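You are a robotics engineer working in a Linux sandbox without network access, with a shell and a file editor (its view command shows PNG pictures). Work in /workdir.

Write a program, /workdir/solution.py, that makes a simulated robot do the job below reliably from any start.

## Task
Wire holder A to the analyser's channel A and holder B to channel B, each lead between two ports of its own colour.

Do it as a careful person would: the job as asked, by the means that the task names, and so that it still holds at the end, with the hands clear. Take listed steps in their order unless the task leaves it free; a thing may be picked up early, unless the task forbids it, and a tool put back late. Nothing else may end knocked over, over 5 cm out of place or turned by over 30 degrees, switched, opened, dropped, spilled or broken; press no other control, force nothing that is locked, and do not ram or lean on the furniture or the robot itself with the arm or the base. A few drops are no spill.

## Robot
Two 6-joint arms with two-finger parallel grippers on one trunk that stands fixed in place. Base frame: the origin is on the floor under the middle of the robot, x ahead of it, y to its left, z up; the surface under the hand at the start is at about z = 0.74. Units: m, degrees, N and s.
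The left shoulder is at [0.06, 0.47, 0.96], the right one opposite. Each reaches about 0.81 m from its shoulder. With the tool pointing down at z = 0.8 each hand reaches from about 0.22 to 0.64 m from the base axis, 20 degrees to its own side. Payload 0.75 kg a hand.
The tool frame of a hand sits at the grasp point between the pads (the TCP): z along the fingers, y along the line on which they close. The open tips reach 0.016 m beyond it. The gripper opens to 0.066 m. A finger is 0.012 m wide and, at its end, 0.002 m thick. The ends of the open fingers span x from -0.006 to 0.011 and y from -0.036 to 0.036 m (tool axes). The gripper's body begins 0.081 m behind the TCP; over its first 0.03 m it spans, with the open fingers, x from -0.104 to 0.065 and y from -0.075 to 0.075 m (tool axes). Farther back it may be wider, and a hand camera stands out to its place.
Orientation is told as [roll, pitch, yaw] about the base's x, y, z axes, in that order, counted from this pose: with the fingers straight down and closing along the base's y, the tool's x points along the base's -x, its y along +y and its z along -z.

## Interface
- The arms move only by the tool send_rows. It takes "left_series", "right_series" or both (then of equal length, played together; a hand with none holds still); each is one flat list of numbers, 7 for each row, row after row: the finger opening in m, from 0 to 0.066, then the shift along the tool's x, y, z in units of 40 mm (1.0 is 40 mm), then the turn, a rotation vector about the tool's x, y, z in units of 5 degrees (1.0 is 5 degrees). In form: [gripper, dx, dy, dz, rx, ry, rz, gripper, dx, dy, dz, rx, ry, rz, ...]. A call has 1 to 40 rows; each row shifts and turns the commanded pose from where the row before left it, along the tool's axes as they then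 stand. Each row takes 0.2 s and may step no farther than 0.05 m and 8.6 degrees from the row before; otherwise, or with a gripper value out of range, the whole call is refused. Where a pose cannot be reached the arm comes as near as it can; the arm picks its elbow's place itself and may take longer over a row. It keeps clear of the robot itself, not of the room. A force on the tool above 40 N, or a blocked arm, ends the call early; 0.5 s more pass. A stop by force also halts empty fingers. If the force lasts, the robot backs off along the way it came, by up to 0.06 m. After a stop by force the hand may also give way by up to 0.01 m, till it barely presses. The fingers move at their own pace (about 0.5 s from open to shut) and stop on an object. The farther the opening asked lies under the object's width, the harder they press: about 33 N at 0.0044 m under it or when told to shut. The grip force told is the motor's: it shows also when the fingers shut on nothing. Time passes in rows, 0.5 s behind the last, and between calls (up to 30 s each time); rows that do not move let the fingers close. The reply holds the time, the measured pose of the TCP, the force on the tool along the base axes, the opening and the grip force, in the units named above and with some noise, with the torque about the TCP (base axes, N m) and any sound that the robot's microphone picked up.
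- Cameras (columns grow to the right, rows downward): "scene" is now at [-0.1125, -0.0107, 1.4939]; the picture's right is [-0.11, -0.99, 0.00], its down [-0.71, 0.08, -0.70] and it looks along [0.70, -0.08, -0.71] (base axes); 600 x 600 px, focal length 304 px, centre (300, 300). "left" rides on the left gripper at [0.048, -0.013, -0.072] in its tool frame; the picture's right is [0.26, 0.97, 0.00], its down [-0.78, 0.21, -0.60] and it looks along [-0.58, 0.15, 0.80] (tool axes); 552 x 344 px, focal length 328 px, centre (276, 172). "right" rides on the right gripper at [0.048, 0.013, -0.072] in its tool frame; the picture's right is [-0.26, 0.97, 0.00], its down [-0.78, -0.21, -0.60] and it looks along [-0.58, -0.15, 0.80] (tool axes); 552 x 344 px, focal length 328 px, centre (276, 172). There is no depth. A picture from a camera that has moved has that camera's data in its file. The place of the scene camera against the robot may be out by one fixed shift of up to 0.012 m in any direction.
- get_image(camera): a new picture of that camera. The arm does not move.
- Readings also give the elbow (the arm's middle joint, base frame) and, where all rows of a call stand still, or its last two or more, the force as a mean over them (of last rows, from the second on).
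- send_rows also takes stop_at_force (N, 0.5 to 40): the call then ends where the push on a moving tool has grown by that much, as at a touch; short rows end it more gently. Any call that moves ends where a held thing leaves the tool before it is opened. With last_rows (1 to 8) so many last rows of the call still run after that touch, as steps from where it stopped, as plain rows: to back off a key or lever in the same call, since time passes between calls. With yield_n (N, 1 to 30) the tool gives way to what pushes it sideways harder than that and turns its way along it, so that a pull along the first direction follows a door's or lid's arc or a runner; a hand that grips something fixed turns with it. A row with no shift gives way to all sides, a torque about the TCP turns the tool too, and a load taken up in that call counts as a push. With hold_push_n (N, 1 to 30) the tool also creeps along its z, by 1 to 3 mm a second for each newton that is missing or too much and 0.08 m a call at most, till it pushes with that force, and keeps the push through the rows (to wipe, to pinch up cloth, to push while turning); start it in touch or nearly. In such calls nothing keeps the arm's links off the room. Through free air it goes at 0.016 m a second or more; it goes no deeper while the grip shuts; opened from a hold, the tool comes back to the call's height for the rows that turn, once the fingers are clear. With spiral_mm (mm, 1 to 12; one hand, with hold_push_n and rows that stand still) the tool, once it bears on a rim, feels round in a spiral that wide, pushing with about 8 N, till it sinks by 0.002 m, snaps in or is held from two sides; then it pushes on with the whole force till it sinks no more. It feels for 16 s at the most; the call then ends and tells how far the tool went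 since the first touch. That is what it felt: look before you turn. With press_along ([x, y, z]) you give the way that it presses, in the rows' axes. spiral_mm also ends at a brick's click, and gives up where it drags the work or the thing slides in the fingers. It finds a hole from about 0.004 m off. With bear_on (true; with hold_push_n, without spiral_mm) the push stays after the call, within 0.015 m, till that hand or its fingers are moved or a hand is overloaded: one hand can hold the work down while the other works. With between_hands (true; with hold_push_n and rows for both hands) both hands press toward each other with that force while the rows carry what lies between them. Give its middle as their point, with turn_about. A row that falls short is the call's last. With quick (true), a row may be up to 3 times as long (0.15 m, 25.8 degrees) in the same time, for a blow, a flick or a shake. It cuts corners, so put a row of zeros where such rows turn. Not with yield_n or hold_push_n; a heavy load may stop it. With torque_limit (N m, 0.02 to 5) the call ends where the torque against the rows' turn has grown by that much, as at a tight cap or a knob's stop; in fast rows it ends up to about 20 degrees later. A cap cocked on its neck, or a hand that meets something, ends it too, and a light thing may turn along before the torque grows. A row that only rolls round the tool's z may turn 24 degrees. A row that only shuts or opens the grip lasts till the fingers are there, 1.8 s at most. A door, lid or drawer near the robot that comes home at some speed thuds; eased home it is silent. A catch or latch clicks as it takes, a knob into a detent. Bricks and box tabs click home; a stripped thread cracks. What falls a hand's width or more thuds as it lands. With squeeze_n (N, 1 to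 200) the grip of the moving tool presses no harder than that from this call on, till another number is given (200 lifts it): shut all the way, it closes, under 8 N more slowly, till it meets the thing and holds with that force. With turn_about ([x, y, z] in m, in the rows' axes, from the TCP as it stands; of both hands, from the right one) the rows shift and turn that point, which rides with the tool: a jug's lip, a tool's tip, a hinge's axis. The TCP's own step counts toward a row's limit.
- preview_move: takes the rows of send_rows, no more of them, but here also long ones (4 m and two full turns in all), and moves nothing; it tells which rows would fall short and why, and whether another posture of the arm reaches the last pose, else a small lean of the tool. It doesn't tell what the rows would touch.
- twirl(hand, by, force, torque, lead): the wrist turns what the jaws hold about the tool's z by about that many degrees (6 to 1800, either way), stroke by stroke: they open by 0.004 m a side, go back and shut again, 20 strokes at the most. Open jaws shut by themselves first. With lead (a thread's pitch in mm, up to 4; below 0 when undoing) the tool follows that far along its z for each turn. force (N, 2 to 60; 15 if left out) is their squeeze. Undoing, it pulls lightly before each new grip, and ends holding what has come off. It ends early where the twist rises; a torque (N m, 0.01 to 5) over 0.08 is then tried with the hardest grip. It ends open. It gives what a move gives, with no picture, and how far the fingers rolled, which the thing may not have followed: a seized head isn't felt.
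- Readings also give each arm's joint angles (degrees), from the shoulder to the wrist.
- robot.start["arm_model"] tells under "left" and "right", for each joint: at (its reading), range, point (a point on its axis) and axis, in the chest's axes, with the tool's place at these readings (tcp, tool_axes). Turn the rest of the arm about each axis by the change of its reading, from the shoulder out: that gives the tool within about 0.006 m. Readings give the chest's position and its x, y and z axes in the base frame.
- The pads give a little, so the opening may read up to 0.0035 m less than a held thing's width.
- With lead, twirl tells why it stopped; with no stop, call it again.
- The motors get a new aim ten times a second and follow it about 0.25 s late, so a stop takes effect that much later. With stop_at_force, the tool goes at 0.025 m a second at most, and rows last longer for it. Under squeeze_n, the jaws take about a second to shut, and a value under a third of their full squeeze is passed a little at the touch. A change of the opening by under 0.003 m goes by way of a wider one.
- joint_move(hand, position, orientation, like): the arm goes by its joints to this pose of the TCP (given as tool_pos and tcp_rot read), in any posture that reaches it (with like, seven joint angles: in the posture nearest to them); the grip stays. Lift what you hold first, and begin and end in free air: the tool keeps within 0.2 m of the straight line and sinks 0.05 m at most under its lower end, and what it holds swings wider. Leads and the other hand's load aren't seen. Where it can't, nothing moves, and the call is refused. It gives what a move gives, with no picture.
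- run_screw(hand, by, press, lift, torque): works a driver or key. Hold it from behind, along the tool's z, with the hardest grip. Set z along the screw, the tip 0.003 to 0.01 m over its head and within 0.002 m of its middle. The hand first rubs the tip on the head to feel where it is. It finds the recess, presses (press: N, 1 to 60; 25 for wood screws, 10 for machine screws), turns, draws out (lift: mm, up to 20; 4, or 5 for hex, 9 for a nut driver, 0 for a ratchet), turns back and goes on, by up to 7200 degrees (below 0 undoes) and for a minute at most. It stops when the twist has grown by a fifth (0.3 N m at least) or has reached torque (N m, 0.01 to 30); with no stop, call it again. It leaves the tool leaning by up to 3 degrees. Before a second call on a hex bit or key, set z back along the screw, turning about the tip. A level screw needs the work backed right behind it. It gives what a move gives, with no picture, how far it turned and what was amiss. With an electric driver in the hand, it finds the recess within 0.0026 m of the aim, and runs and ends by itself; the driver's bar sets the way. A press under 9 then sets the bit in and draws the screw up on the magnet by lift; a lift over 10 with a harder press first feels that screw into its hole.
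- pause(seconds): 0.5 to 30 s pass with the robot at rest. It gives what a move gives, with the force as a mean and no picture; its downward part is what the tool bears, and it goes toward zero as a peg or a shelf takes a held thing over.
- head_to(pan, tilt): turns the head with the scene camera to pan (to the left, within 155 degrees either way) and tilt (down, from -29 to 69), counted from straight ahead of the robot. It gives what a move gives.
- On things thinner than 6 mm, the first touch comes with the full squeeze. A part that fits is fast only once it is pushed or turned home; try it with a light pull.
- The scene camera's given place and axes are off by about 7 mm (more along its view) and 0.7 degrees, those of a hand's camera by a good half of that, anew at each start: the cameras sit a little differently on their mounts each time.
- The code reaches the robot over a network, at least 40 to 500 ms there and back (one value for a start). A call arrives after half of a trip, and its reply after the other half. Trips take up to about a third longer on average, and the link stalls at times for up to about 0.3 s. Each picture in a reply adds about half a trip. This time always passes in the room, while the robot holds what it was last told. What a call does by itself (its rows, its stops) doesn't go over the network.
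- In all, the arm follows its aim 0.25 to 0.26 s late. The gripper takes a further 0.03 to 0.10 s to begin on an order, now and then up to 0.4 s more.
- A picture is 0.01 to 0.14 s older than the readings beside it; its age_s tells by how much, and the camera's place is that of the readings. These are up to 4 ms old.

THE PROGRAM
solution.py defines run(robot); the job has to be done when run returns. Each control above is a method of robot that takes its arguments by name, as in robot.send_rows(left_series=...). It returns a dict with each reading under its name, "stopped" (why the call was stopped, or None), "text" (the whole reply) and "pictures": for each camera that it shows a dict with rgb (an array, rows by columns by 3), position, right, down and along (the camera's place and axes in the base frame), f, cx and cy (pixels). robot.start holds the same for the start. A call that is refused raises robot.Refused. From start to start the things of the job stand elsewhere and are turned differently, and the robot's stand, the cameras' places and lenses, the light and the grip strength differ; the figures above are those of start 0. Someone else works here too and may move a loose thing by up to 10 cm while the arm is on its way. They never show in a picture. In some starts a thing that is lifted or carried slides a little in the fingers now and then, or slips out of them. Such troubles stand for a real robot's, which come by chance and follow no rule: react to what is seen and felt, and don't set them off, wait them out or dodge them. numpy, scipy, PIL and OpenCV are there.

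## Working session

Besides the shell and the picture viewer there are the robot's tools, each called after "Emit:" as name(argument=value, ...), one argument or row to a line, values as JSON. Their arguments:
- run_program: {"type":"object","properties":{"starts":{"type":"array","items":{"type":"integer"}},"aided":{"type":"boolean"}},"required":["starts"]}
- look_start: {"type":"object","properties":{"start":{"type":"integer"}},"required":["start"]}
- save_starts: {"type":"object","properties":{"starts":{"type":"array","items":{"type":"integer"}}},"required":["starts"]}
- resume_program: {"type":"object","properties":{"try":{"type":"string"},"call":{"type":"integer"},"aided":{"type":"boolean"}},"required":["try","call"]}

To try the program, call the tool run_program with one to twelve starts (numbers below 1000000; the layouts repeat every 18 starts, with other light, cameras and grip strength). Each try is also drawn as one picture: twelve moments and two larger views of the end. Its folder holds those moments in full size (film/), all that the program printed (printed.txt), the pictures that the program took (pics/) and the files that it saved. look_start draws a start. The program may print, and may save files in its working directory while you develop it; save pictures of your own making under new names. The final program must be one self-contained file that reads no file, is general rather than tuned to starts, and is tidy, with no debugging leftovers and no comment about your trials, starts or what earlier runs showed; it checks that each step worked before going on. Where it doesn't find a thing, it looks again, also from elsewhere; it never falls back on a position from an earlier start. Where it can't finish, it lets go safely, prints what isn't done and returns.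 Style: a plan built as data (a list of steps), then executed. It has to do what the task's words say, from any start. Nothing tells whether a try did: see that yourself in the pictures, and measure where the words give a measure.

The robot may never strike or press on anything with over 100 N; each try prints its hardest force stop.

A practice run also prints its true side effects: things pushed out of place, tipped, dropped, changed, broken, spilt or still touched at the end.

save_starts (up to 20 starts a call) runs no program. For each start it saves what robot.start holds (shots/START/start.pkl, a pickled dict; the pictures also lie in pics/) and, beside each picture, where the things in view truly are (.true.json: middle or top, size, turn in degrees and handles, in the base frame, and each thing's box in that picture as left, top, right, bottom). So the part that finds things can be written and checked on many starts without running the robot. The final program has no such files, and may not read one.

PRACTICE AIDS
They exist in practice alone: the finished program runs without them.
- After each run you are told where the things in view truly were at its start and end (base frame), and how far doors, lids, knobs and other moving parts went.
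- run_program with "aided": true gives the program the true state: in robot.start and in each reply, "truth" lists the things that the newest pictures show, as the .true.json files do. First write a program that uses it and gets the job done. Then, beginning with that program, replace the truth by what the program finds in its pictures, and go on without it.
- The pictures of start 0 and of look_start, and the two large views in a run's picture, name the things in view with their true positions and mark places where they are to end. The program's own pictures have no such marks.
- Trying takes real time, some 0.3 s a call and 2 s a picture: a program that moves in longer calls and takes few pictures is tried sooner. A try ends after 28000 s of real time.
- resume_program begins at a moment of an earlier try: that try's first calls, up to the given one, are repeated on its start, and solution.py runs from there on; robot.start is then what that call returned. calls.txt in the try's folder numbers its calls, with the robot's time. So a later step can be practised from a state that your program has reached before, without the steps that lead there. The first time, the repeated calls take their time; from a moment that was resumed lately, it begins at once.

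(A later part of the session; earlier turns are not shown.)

View /tmp/m/end0.png

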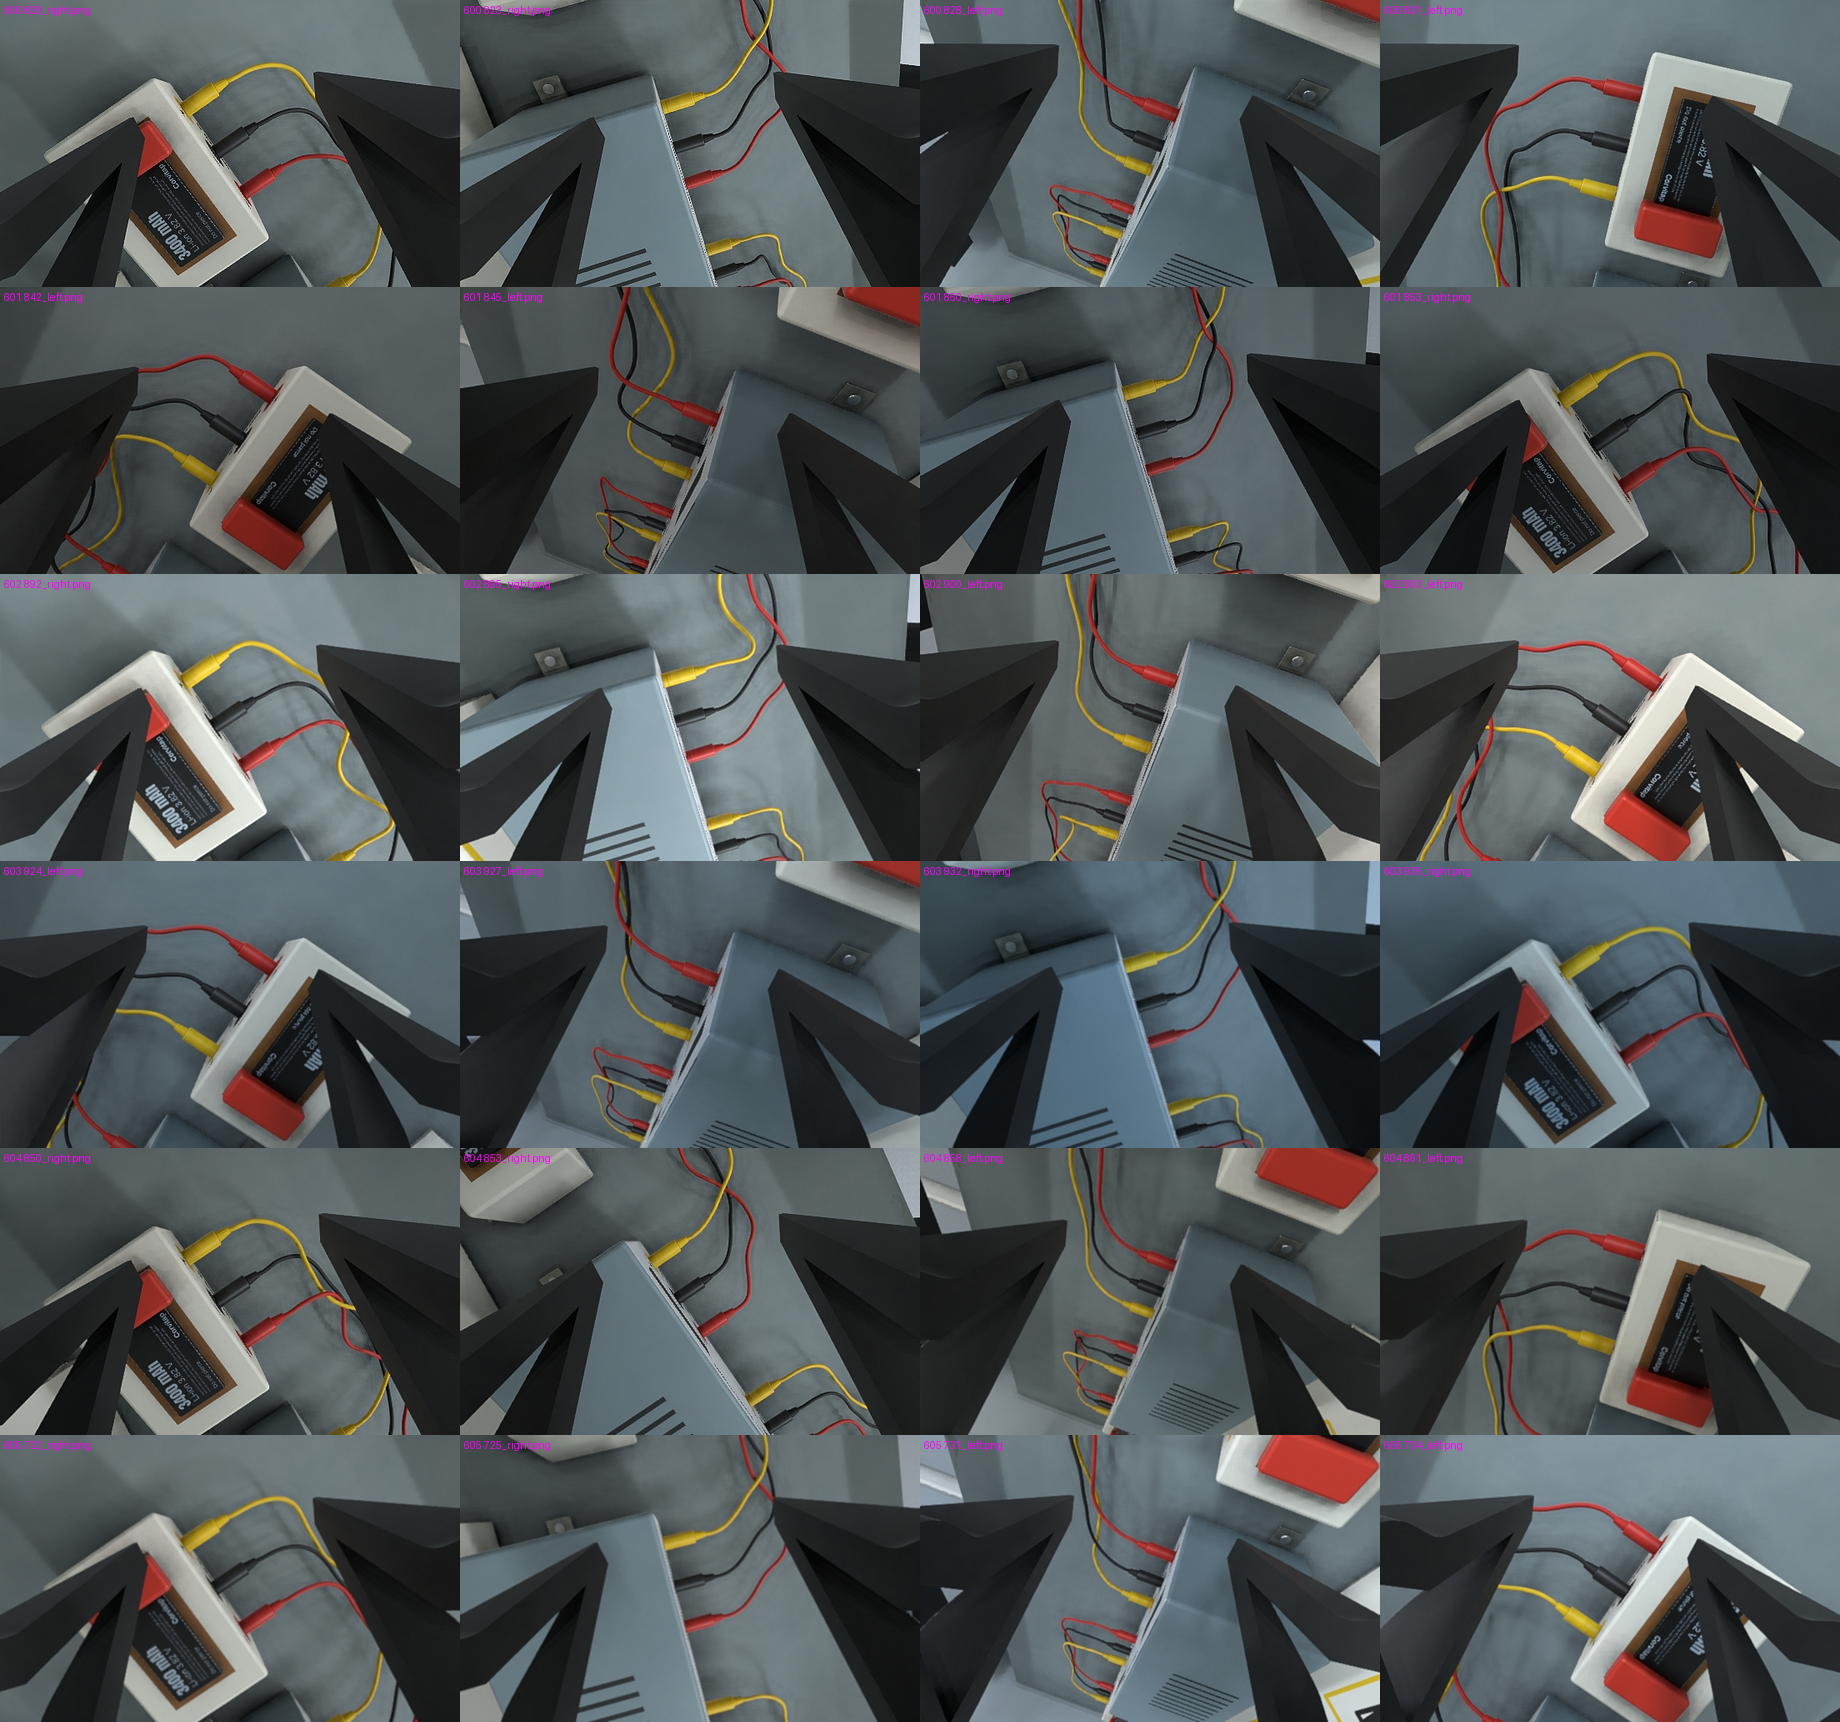

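View /tmp/m/end1.png

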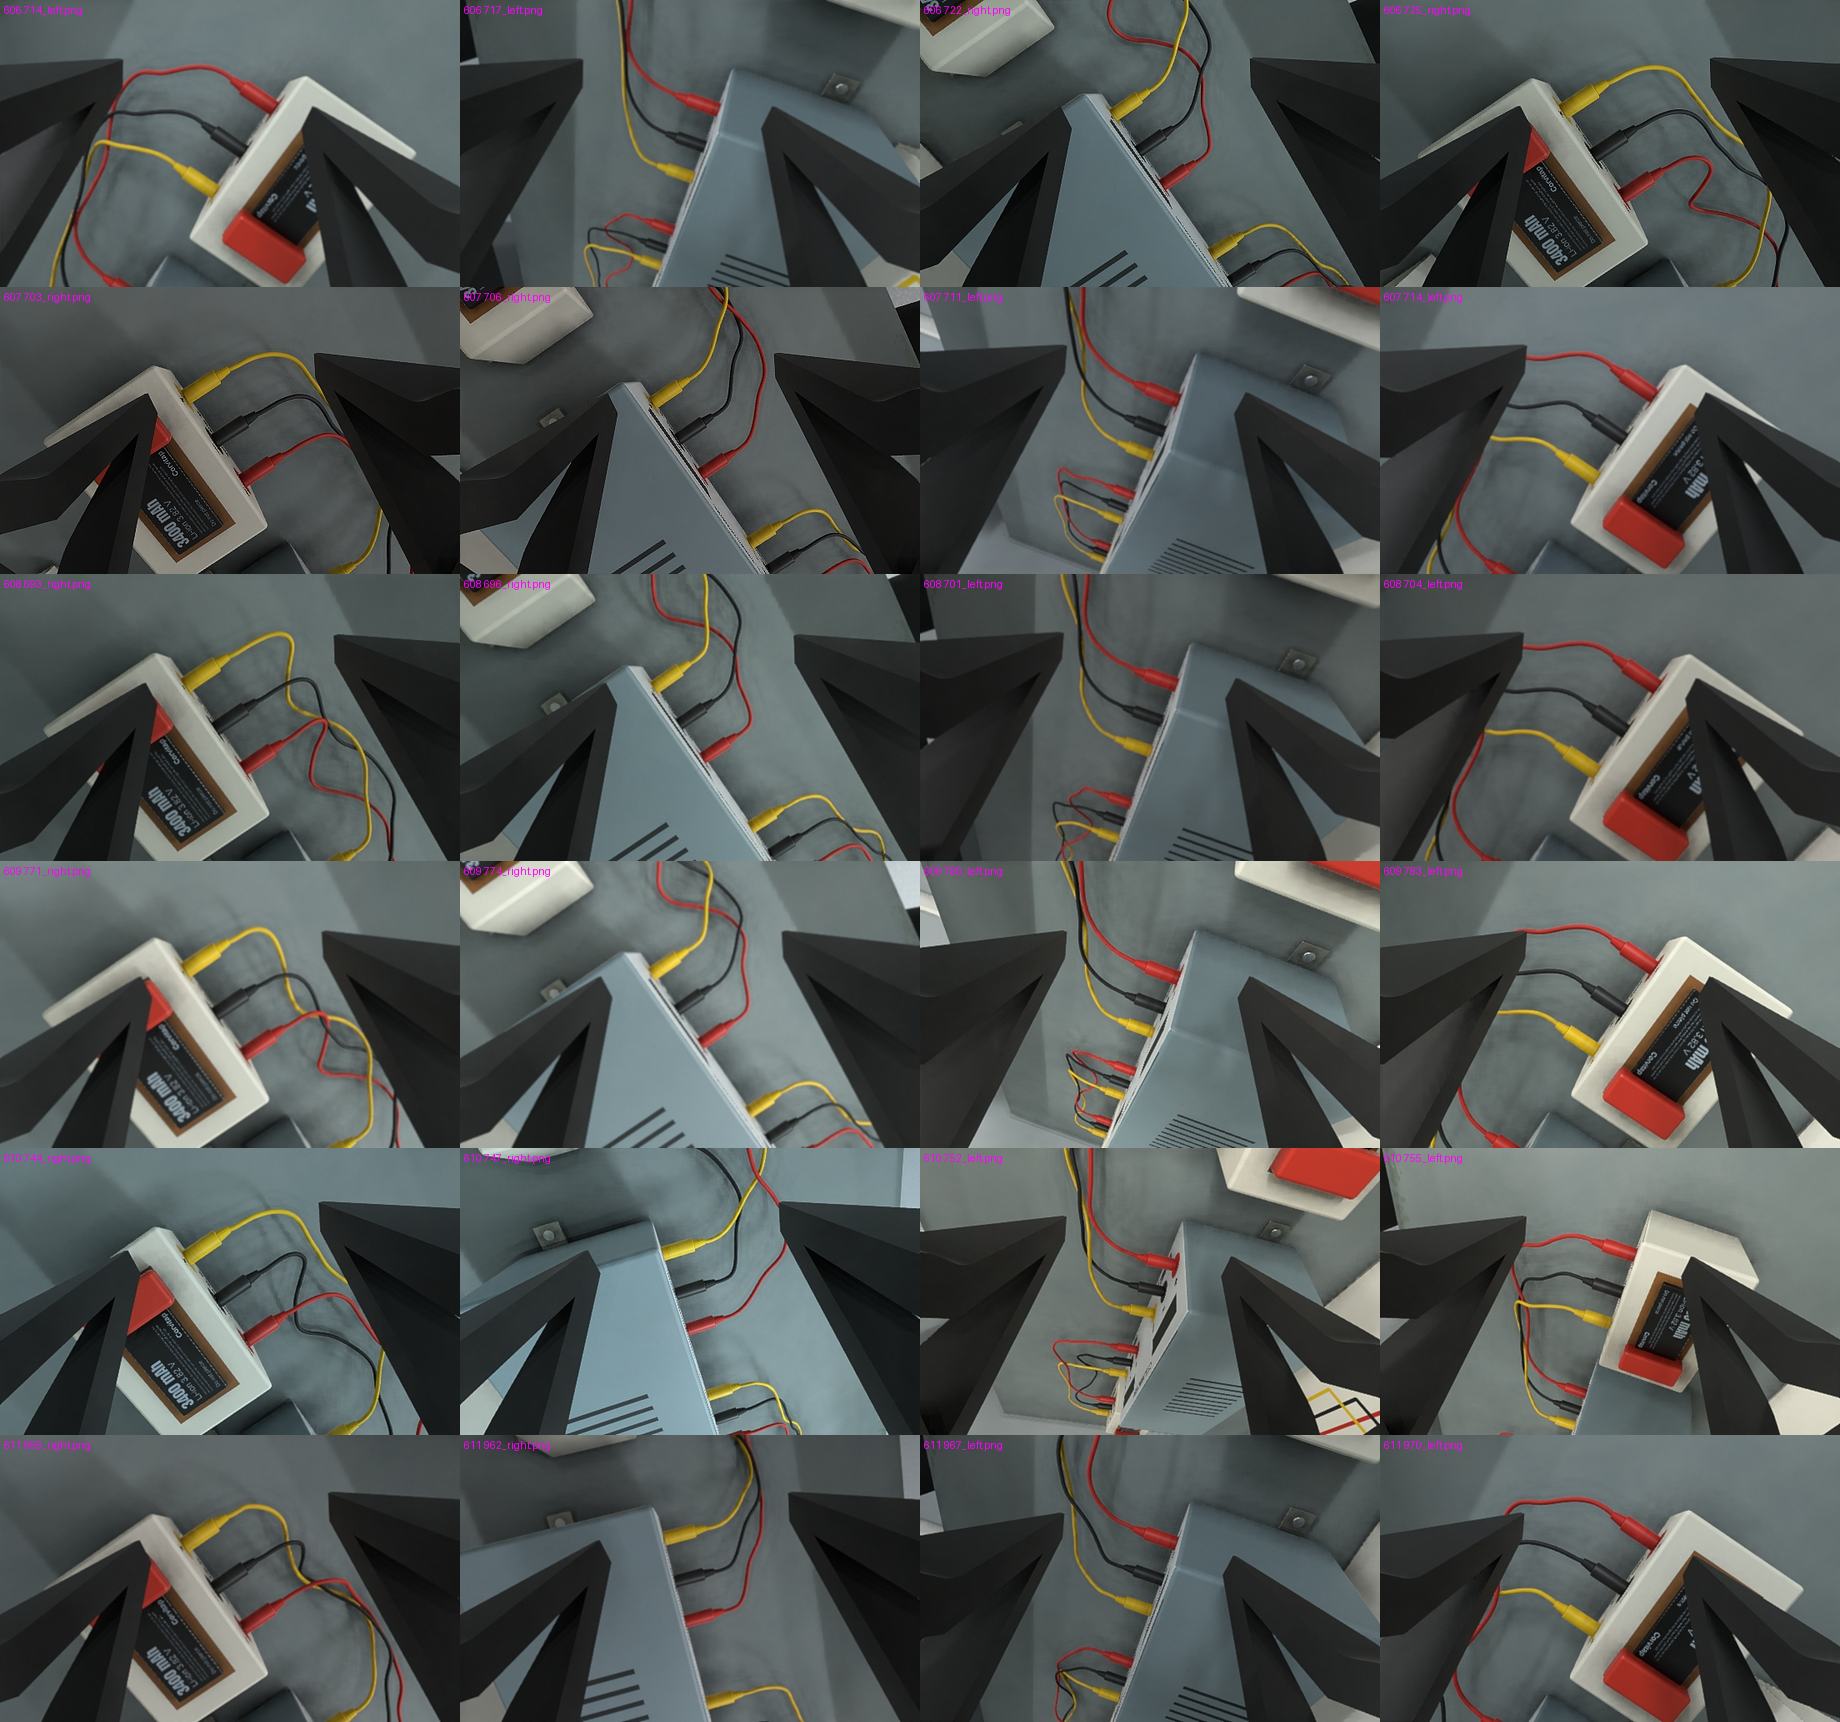

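View /tmp/m/end2.png

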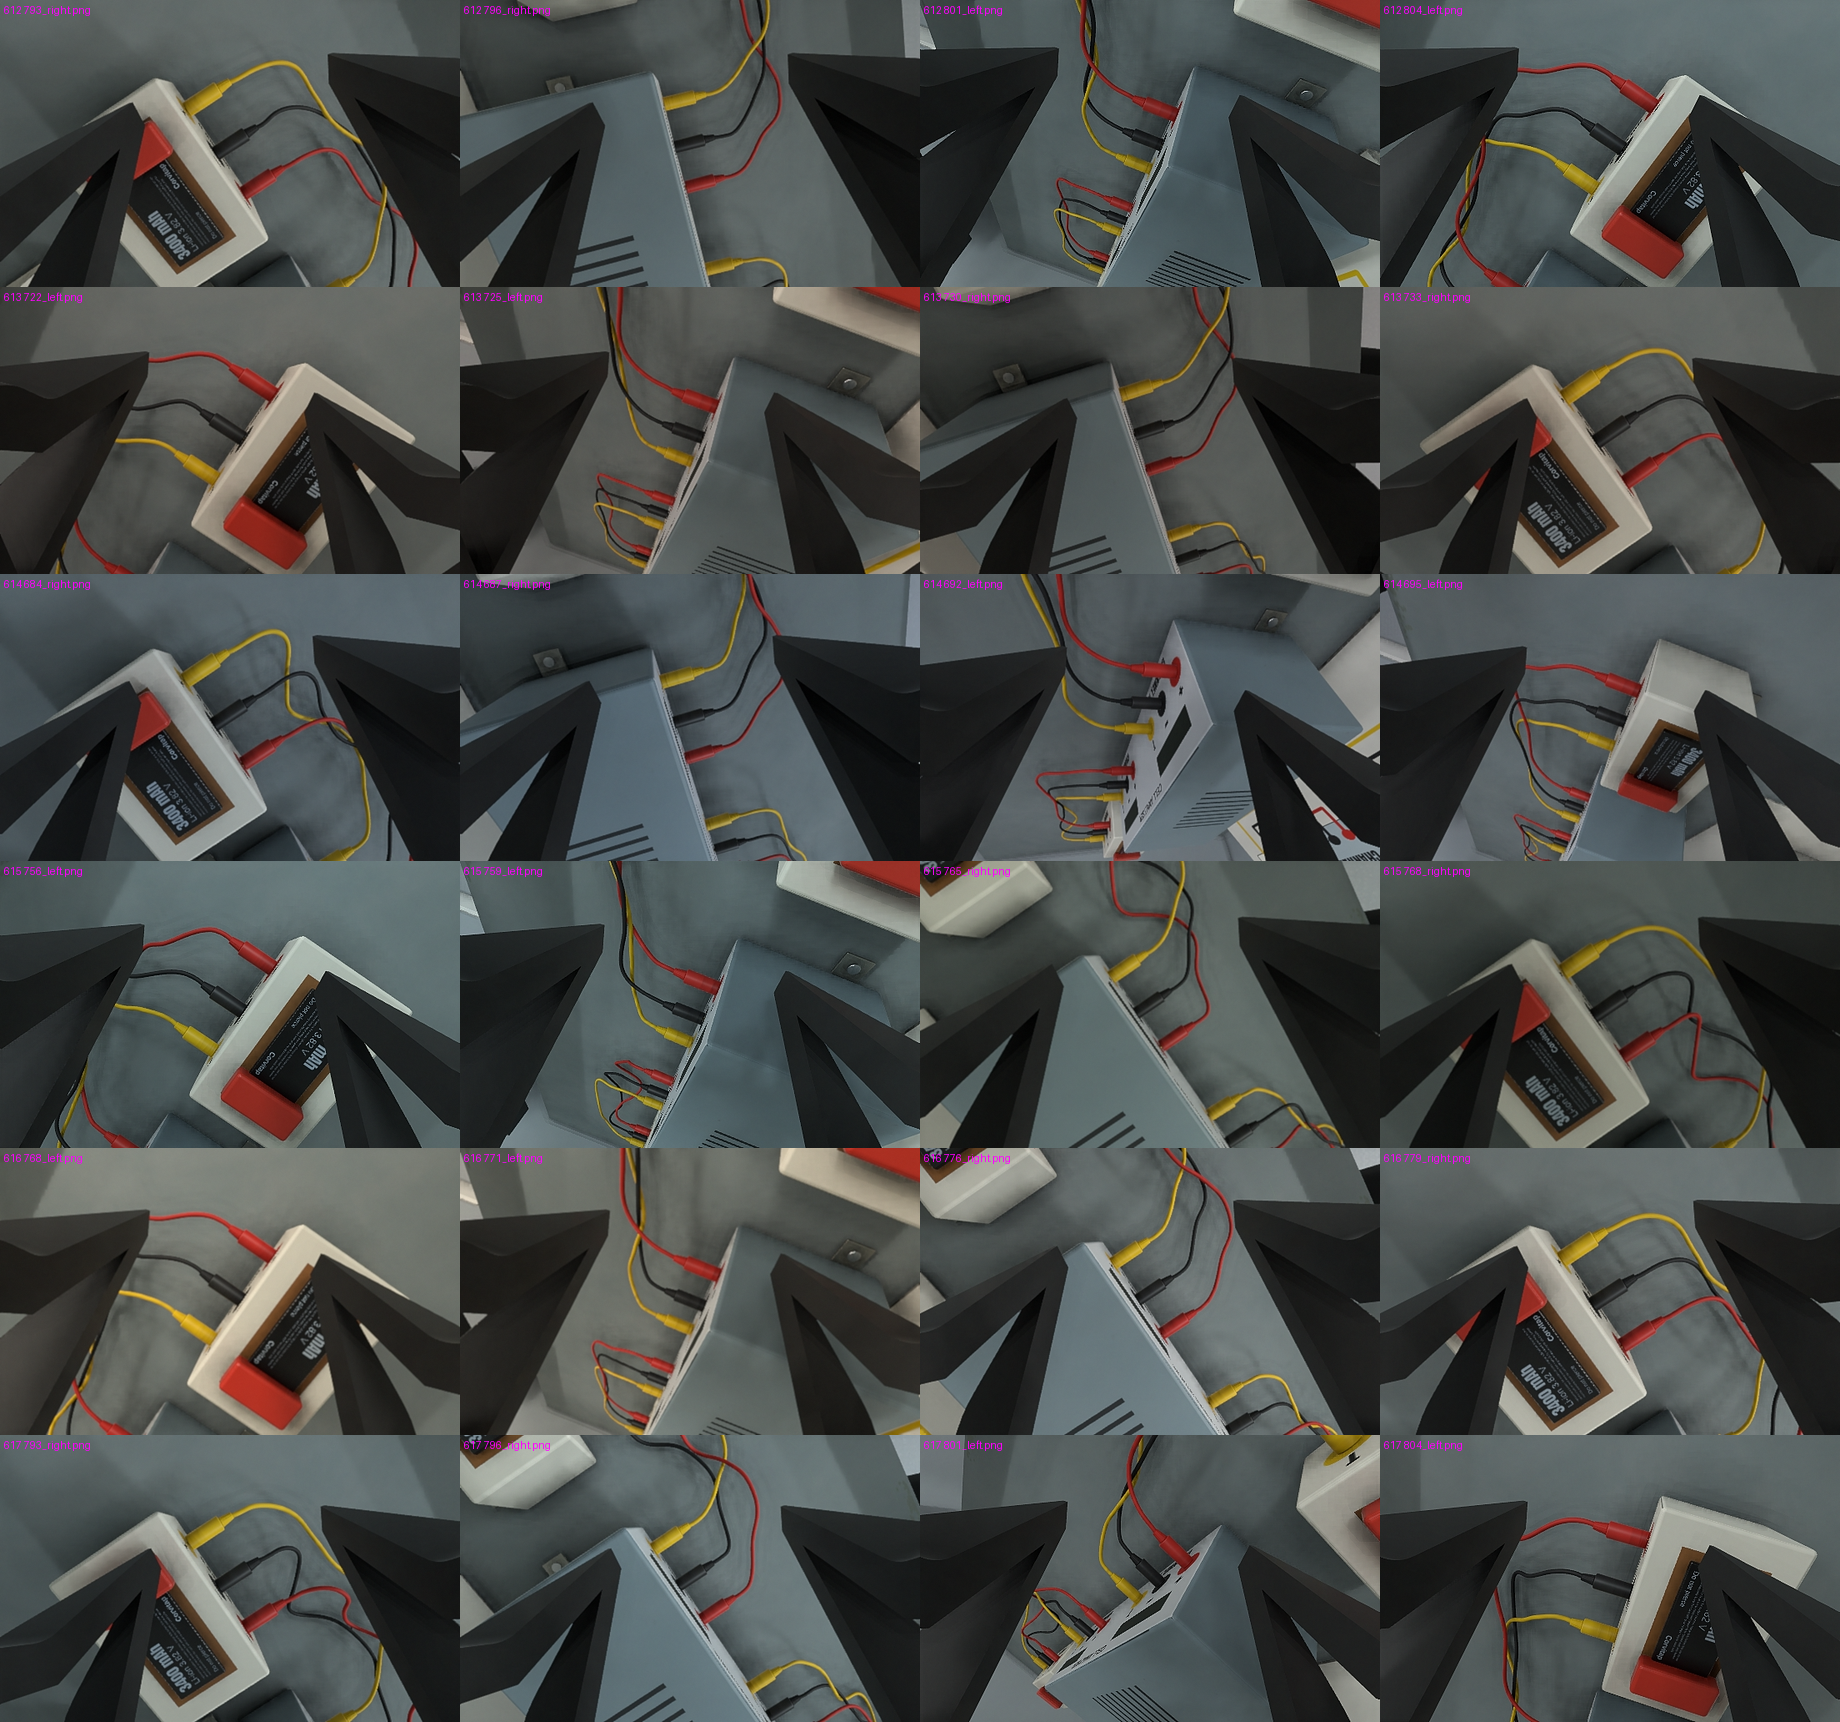

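View /workdir/runs/025_start617/film.png

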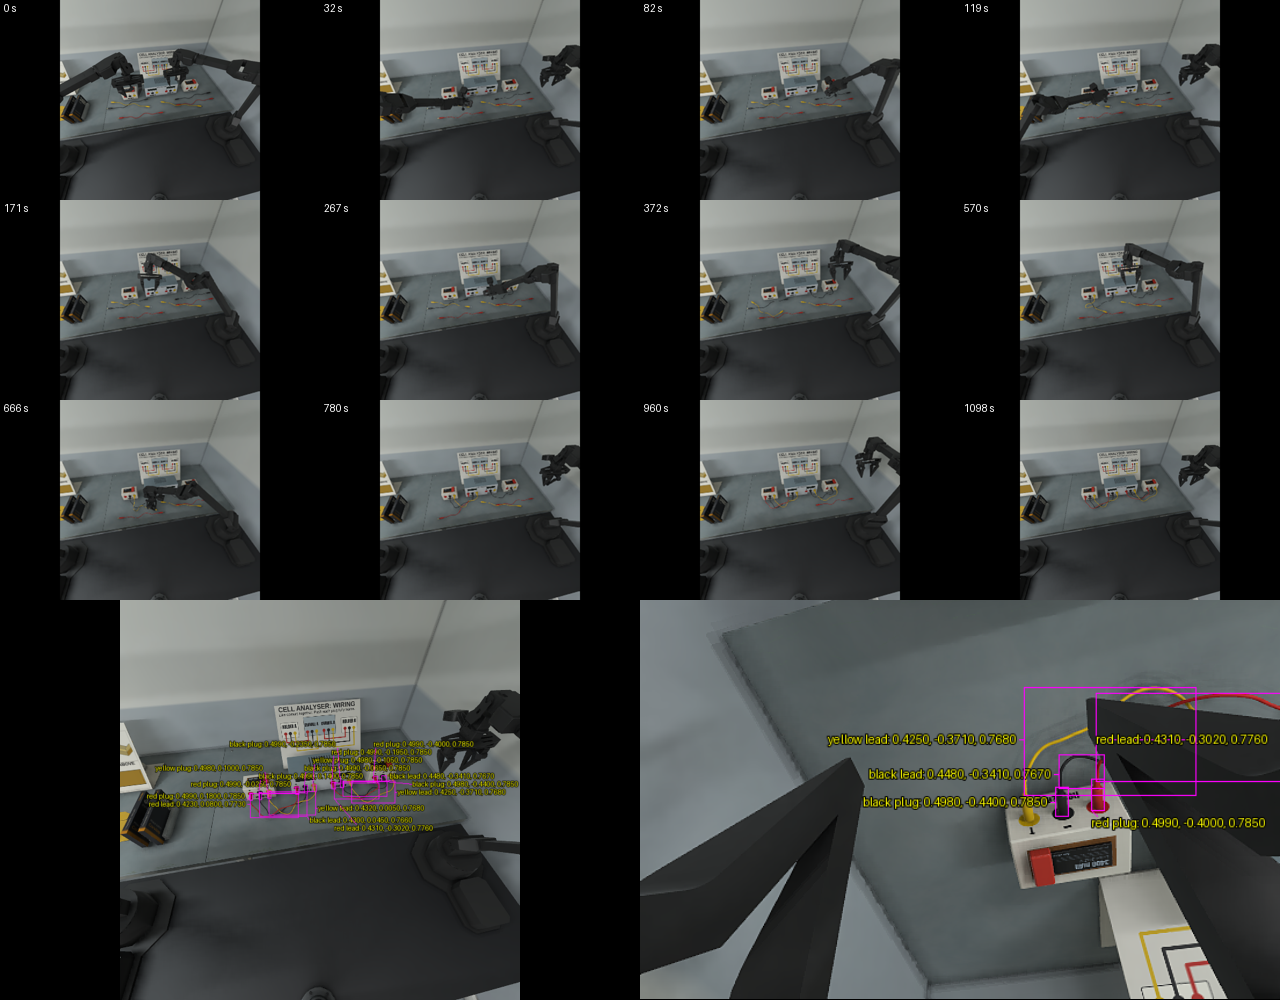

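```bash
cd /workdir; sed -n 1,60p solution.py; grep -n -i "letter\|label\|holder A\|channel A" solution.py | head -20; for r in runs/02[45]_*; do cmp -s $r/solution.py solution.py || echo differs $r; done; cat runs/02[45]_*/printed.txt | sort | uniq -c
```

```text
"""Wires holder A to channel A and holder B to channel B, each with a red, a black and a yellow lead.

The scene camera finds the four rows of ports, and the hand cameras calibrate both arms on them. Then, lead by lead,
the bench is mapped and a plan is made as a list of steps (Take, Seat, LayDown, Drag, DrawOut), which is carried out.
A step that fails its check raises a Setback, and the plan is made anew. At the end every port is looked at.
"""
import itertools
from dataclasses import dataclass

import cv2
import numpy as np
from scipy.optimize import least_squares
from scipy.sparse import coo_matrix
from scipy.sparse.csgraph import dijkstra
from scipy.spatial.distance import cdist
from scipy.spatial.transform import Rotation

# The bench and the equipment (metres).
TABLE_Z = 0.74
PORT_Z = TABLE_Z + 0.045
PORT_PITCH = 0.04
DISC_RADIUS = 0.0124
COLOURS = ("red", "black", "yellow")
PANELS = ("holder A", "channel A", "channel B", "holder B")
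PLUG_RADIUS = 0.006
HALF_BODY = 0.014
BOOT_LENGTH = 0.010
PIN_LENGTH = {"red": 0.016, "black": 0.016, "yellow": 0.014}
PLUG_Z = TABLE_Z + PLUG_RADIUS
CABLE_RADIUS = 0.0023
CABLE_LENGTH = 0.3
BENCH_DEPTH = 0.266
LOOP_REACH = (0.14, 0.14)  # out from the panels and to each side, with room for the fingers

# The robot. Joint angles are kept in radians, each counted about a +y or +z axis.
SIDES = {"left": 1.0, "right": -1.0}
ELBOW_OFFSET, UPPER_ARM, FOREARM, HAND = 0.0595, 0.3, 0.3, 0.1997
JOINT_LOW = np.radians([-150, -95, 12, -150, 14, -170])
JOINT_HIGH = np.radians([150, 67.5, 172, 150, 122, 170])
LAG_LEAST = np.radians([0.12, 0.7, 0.3, 0.15, 0.2, 0.12])  # how far friction keeps a joint behind
LAG_MOST = np.radians([0.35, 1.5, 0.7, 0.5, 0.55, 0.5])
STIFFNESS = np.array([135.0, 260.0, 400.0, 70.0, 200.0, 30.0])  # N m per radian
BLOCKED = 26  # newtons; more than the joints' friction ever shows as
WIDE_OPEN = 0.066
FINGER_HEEL = np.array([0.008, 0.0, 0.016])
TOOL_DOWN = np.diag([-1.0, 1.0, -1.0])
UP = np.array([0.0, 0.0, 1.0])


# ---------------------------------------------------------------- geometry

def rot_x(a):
    c, s = np.cos(a), np.sin(a)
    return np.array([[1.0, 0, 0], [0, c, -s], [0, s, c]])


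def rot_y(a):
    c, s = np.cos(a), np.sin(a)
    return np.array([[c, 0, s], [0, 1.0, 0], [-s, 0, c]])

1:"""Wires holder A to channel A and holder B to channel B, each with a red, a black and a yellow lead.
24:PANELS = ("holder A", "channel A", "channel B", "holder B")
     18 Both holders are wired.
      1 Planning anew: the fingers did not get hold of the yellow lead.
      3 Planning anew: the yellow plug is not where it was.
```

```bash
cd /workdir; ls runs/025_start617/pics/*.png | sed 's/.*\///' | sort -n | head -40 | tr '\n' ' '; cat runs/025_start617/pics/$(ls runs/025_start617/pics | grep -E 'left.json' | sort -n | sed -n 3p); python3 - <<'E'
import glob,os
from PIL import Image, ImageDraw
ps=sorted(glob.glob('runs/025_start617/pics/*.png'),key=lambda p:int(os.path.basename(p).split('_')[0]))[:30]
W,H=368,230
M=Image.new('RGB',(W*5,H*6))
for i,p in enumerate(ps):
    im=Image.open(p).convert('RGB').resize((W,H)); ImageDraw.Draw(im).text((4,4),os.path.basename(p),fill=(255,0,255)); M.paste(im,(i%5*W,i//5*H))
M.save('/tmp/m/first.png')
E
```

```text
000_left.png 000_right.png 000_scene.png 006_scene.png 009_left.png 013_left.png 017_left.png 021_left.png 024_left.png 028_left.png 034_right.png 038_right.png 042_right.png 045_right.png 050_right.png 053_right.png 057_right.png 061_right.png 064_right.png 069_right.png 072_right.png 076_right.png 080_right.png 086_left.png 090_left.png 094_left.png 097_left.png 101_left.png 105_left.png 108_left.png 112_left.png 115_left.png 119_left.png 122_left.png 126_left.png 132_right.png 135_right.png 138_right.png 142_right.png 146_right.png {"position": [0.3417, -0.0236, 0.8506], "right": [-0.7296, 0.67, -0.1368], "down": [0.1266, 0.3289, 0.9359], "along": [0.672, 0.6655, -0.3248], "f": 327.7, "cx": 276.0, "cy": 172.0,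 "age_s": 0.028}
```

View /tmp/m/first.png

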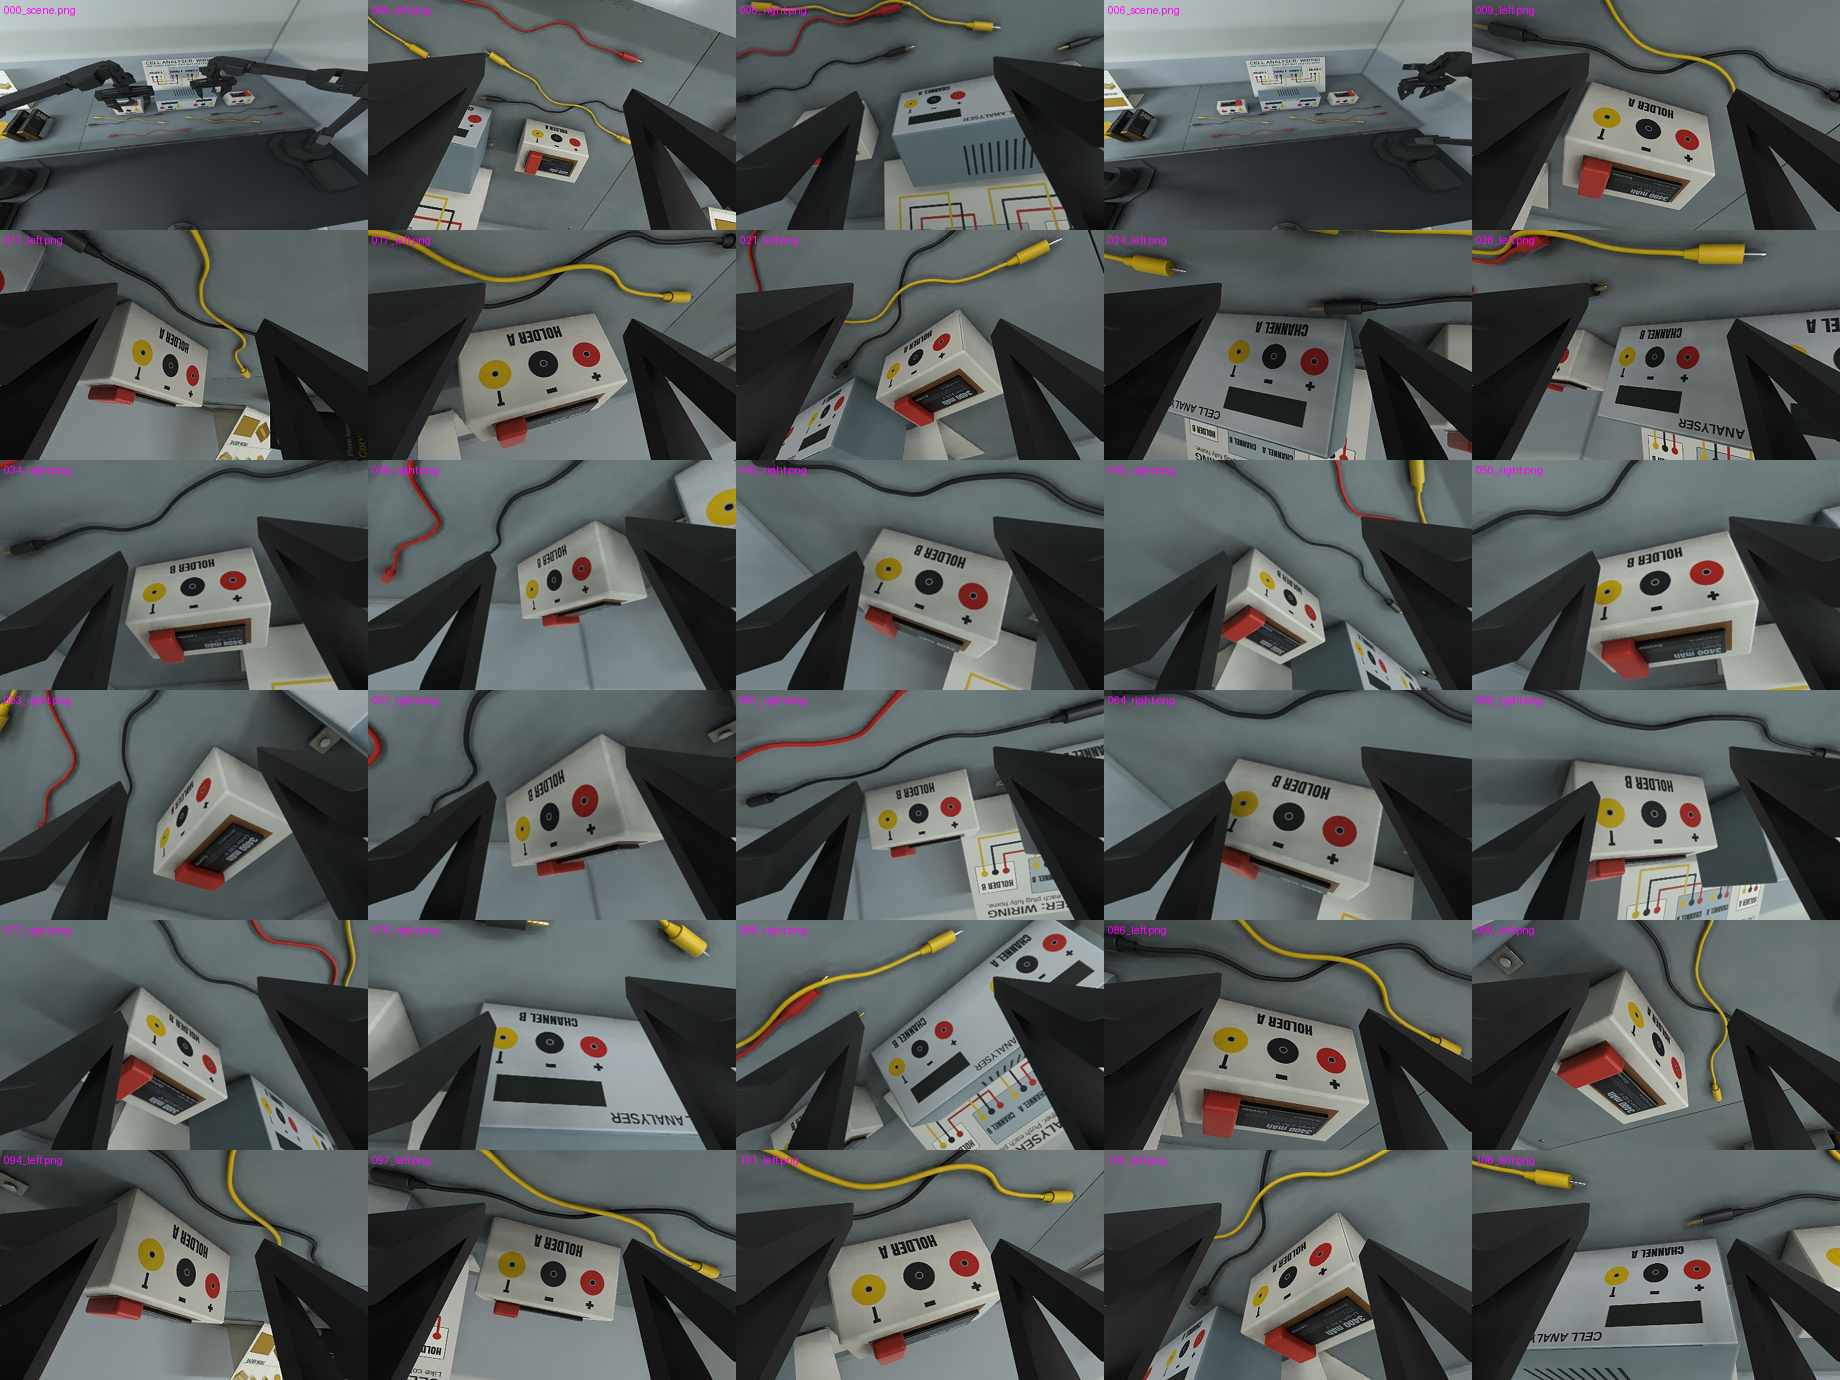

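```bash
cd /workdir; python3 - <<'E'
import glob,os,json
from PIL import Image, ImageDraw
runs=sorted(glob.glob('runs/02[45]_*'))
W,H=310,193
M=Image.new('RGB',(W*6,H*6))
for i,r in enumerate(runs):
    ps=sorted(glob.glob(r+'/pics/*_left.png'),key=lambda p:int(os.path.basename(p).split('_')[0]))[1:]
    for j,k in enumerate((0,4)):
        im=Image.open(ps[k]).convert('RGB').rotate(180).crop((90,70,460,320)).resize((W,H),Image.LANCZOS)
        ImageDraw.Draw(im).text((4,4),r[-3:]+' '+os.path.basename(ps[k]),fill=(255,0,255)); M.paste(im,((i%3*2+j)*W,i//3*H))
M.save('/tmp/m/labels.png')
E
```

```text
(no output)
```

View /tmp/m/labels.png

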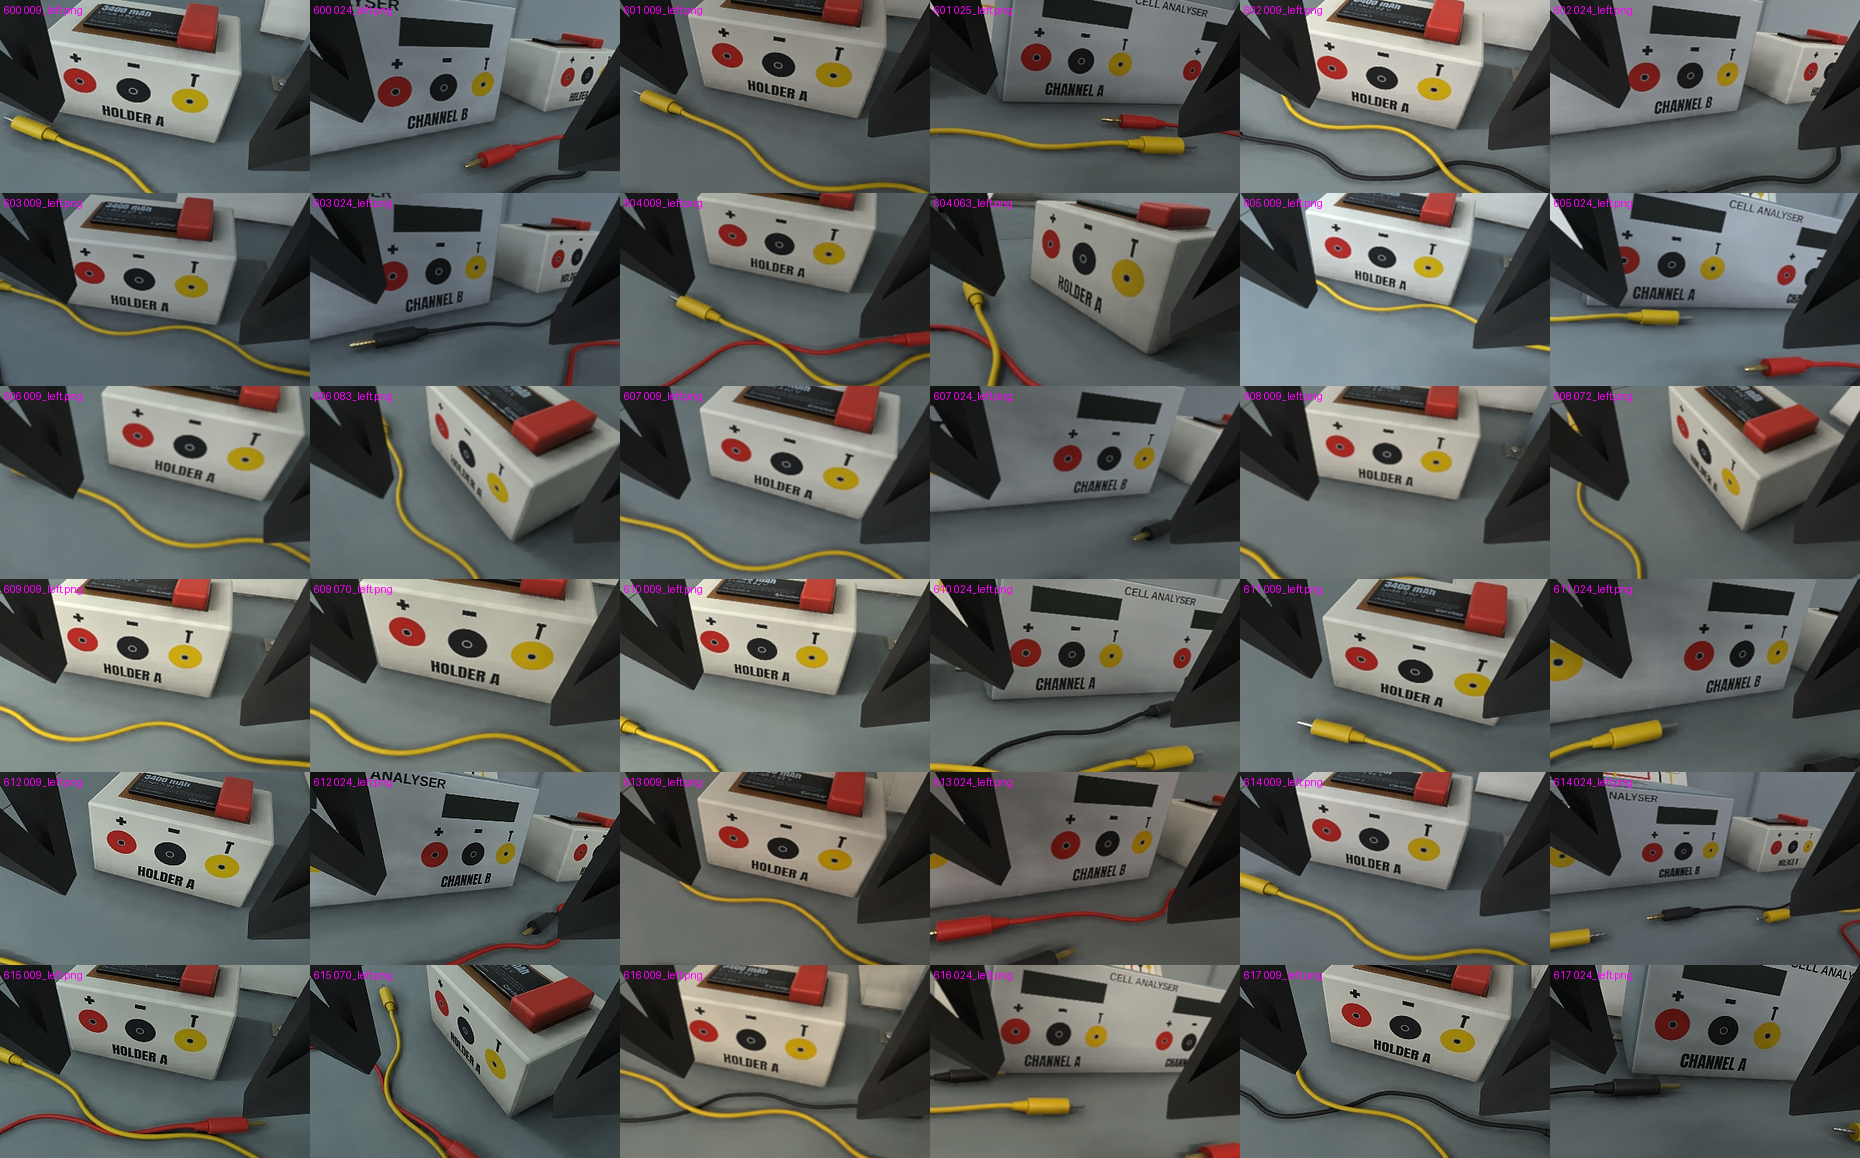

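```bash
cd /workdir; python3 - <<'E'
import glob,os
from PIL import Image, ImageDraw
W,H=310,193
M=Image.new('RGB',(W*6,H*5))
for i,s in enumerate((604,606,608,609,615)):
    r=glob.glob(f'runs/02[45]_start{s}')[0]
    ps=sorted(glob.glob(r+'/pics/*_left.png'),key=lambda p:int(os.path.basename(p).split('_')[0]))[1:]
    for j,k in enumerate((1,2,6,7,8,9)):
        im=Image.open(ps[k]).convert('RGB').rotate(180).crop((70,50,480,330)).resize((W,H),Image.LANCZOS)
        ImageDraw.Draw(im).text((4,4),r[-3:]+' '+os.path.basename(ps[k]),fill=(255,0,255)); M.paste(im,(j*W,i*H))
M.save('/tmp/m/labels2.png')
E
```

```text
(no output)
```

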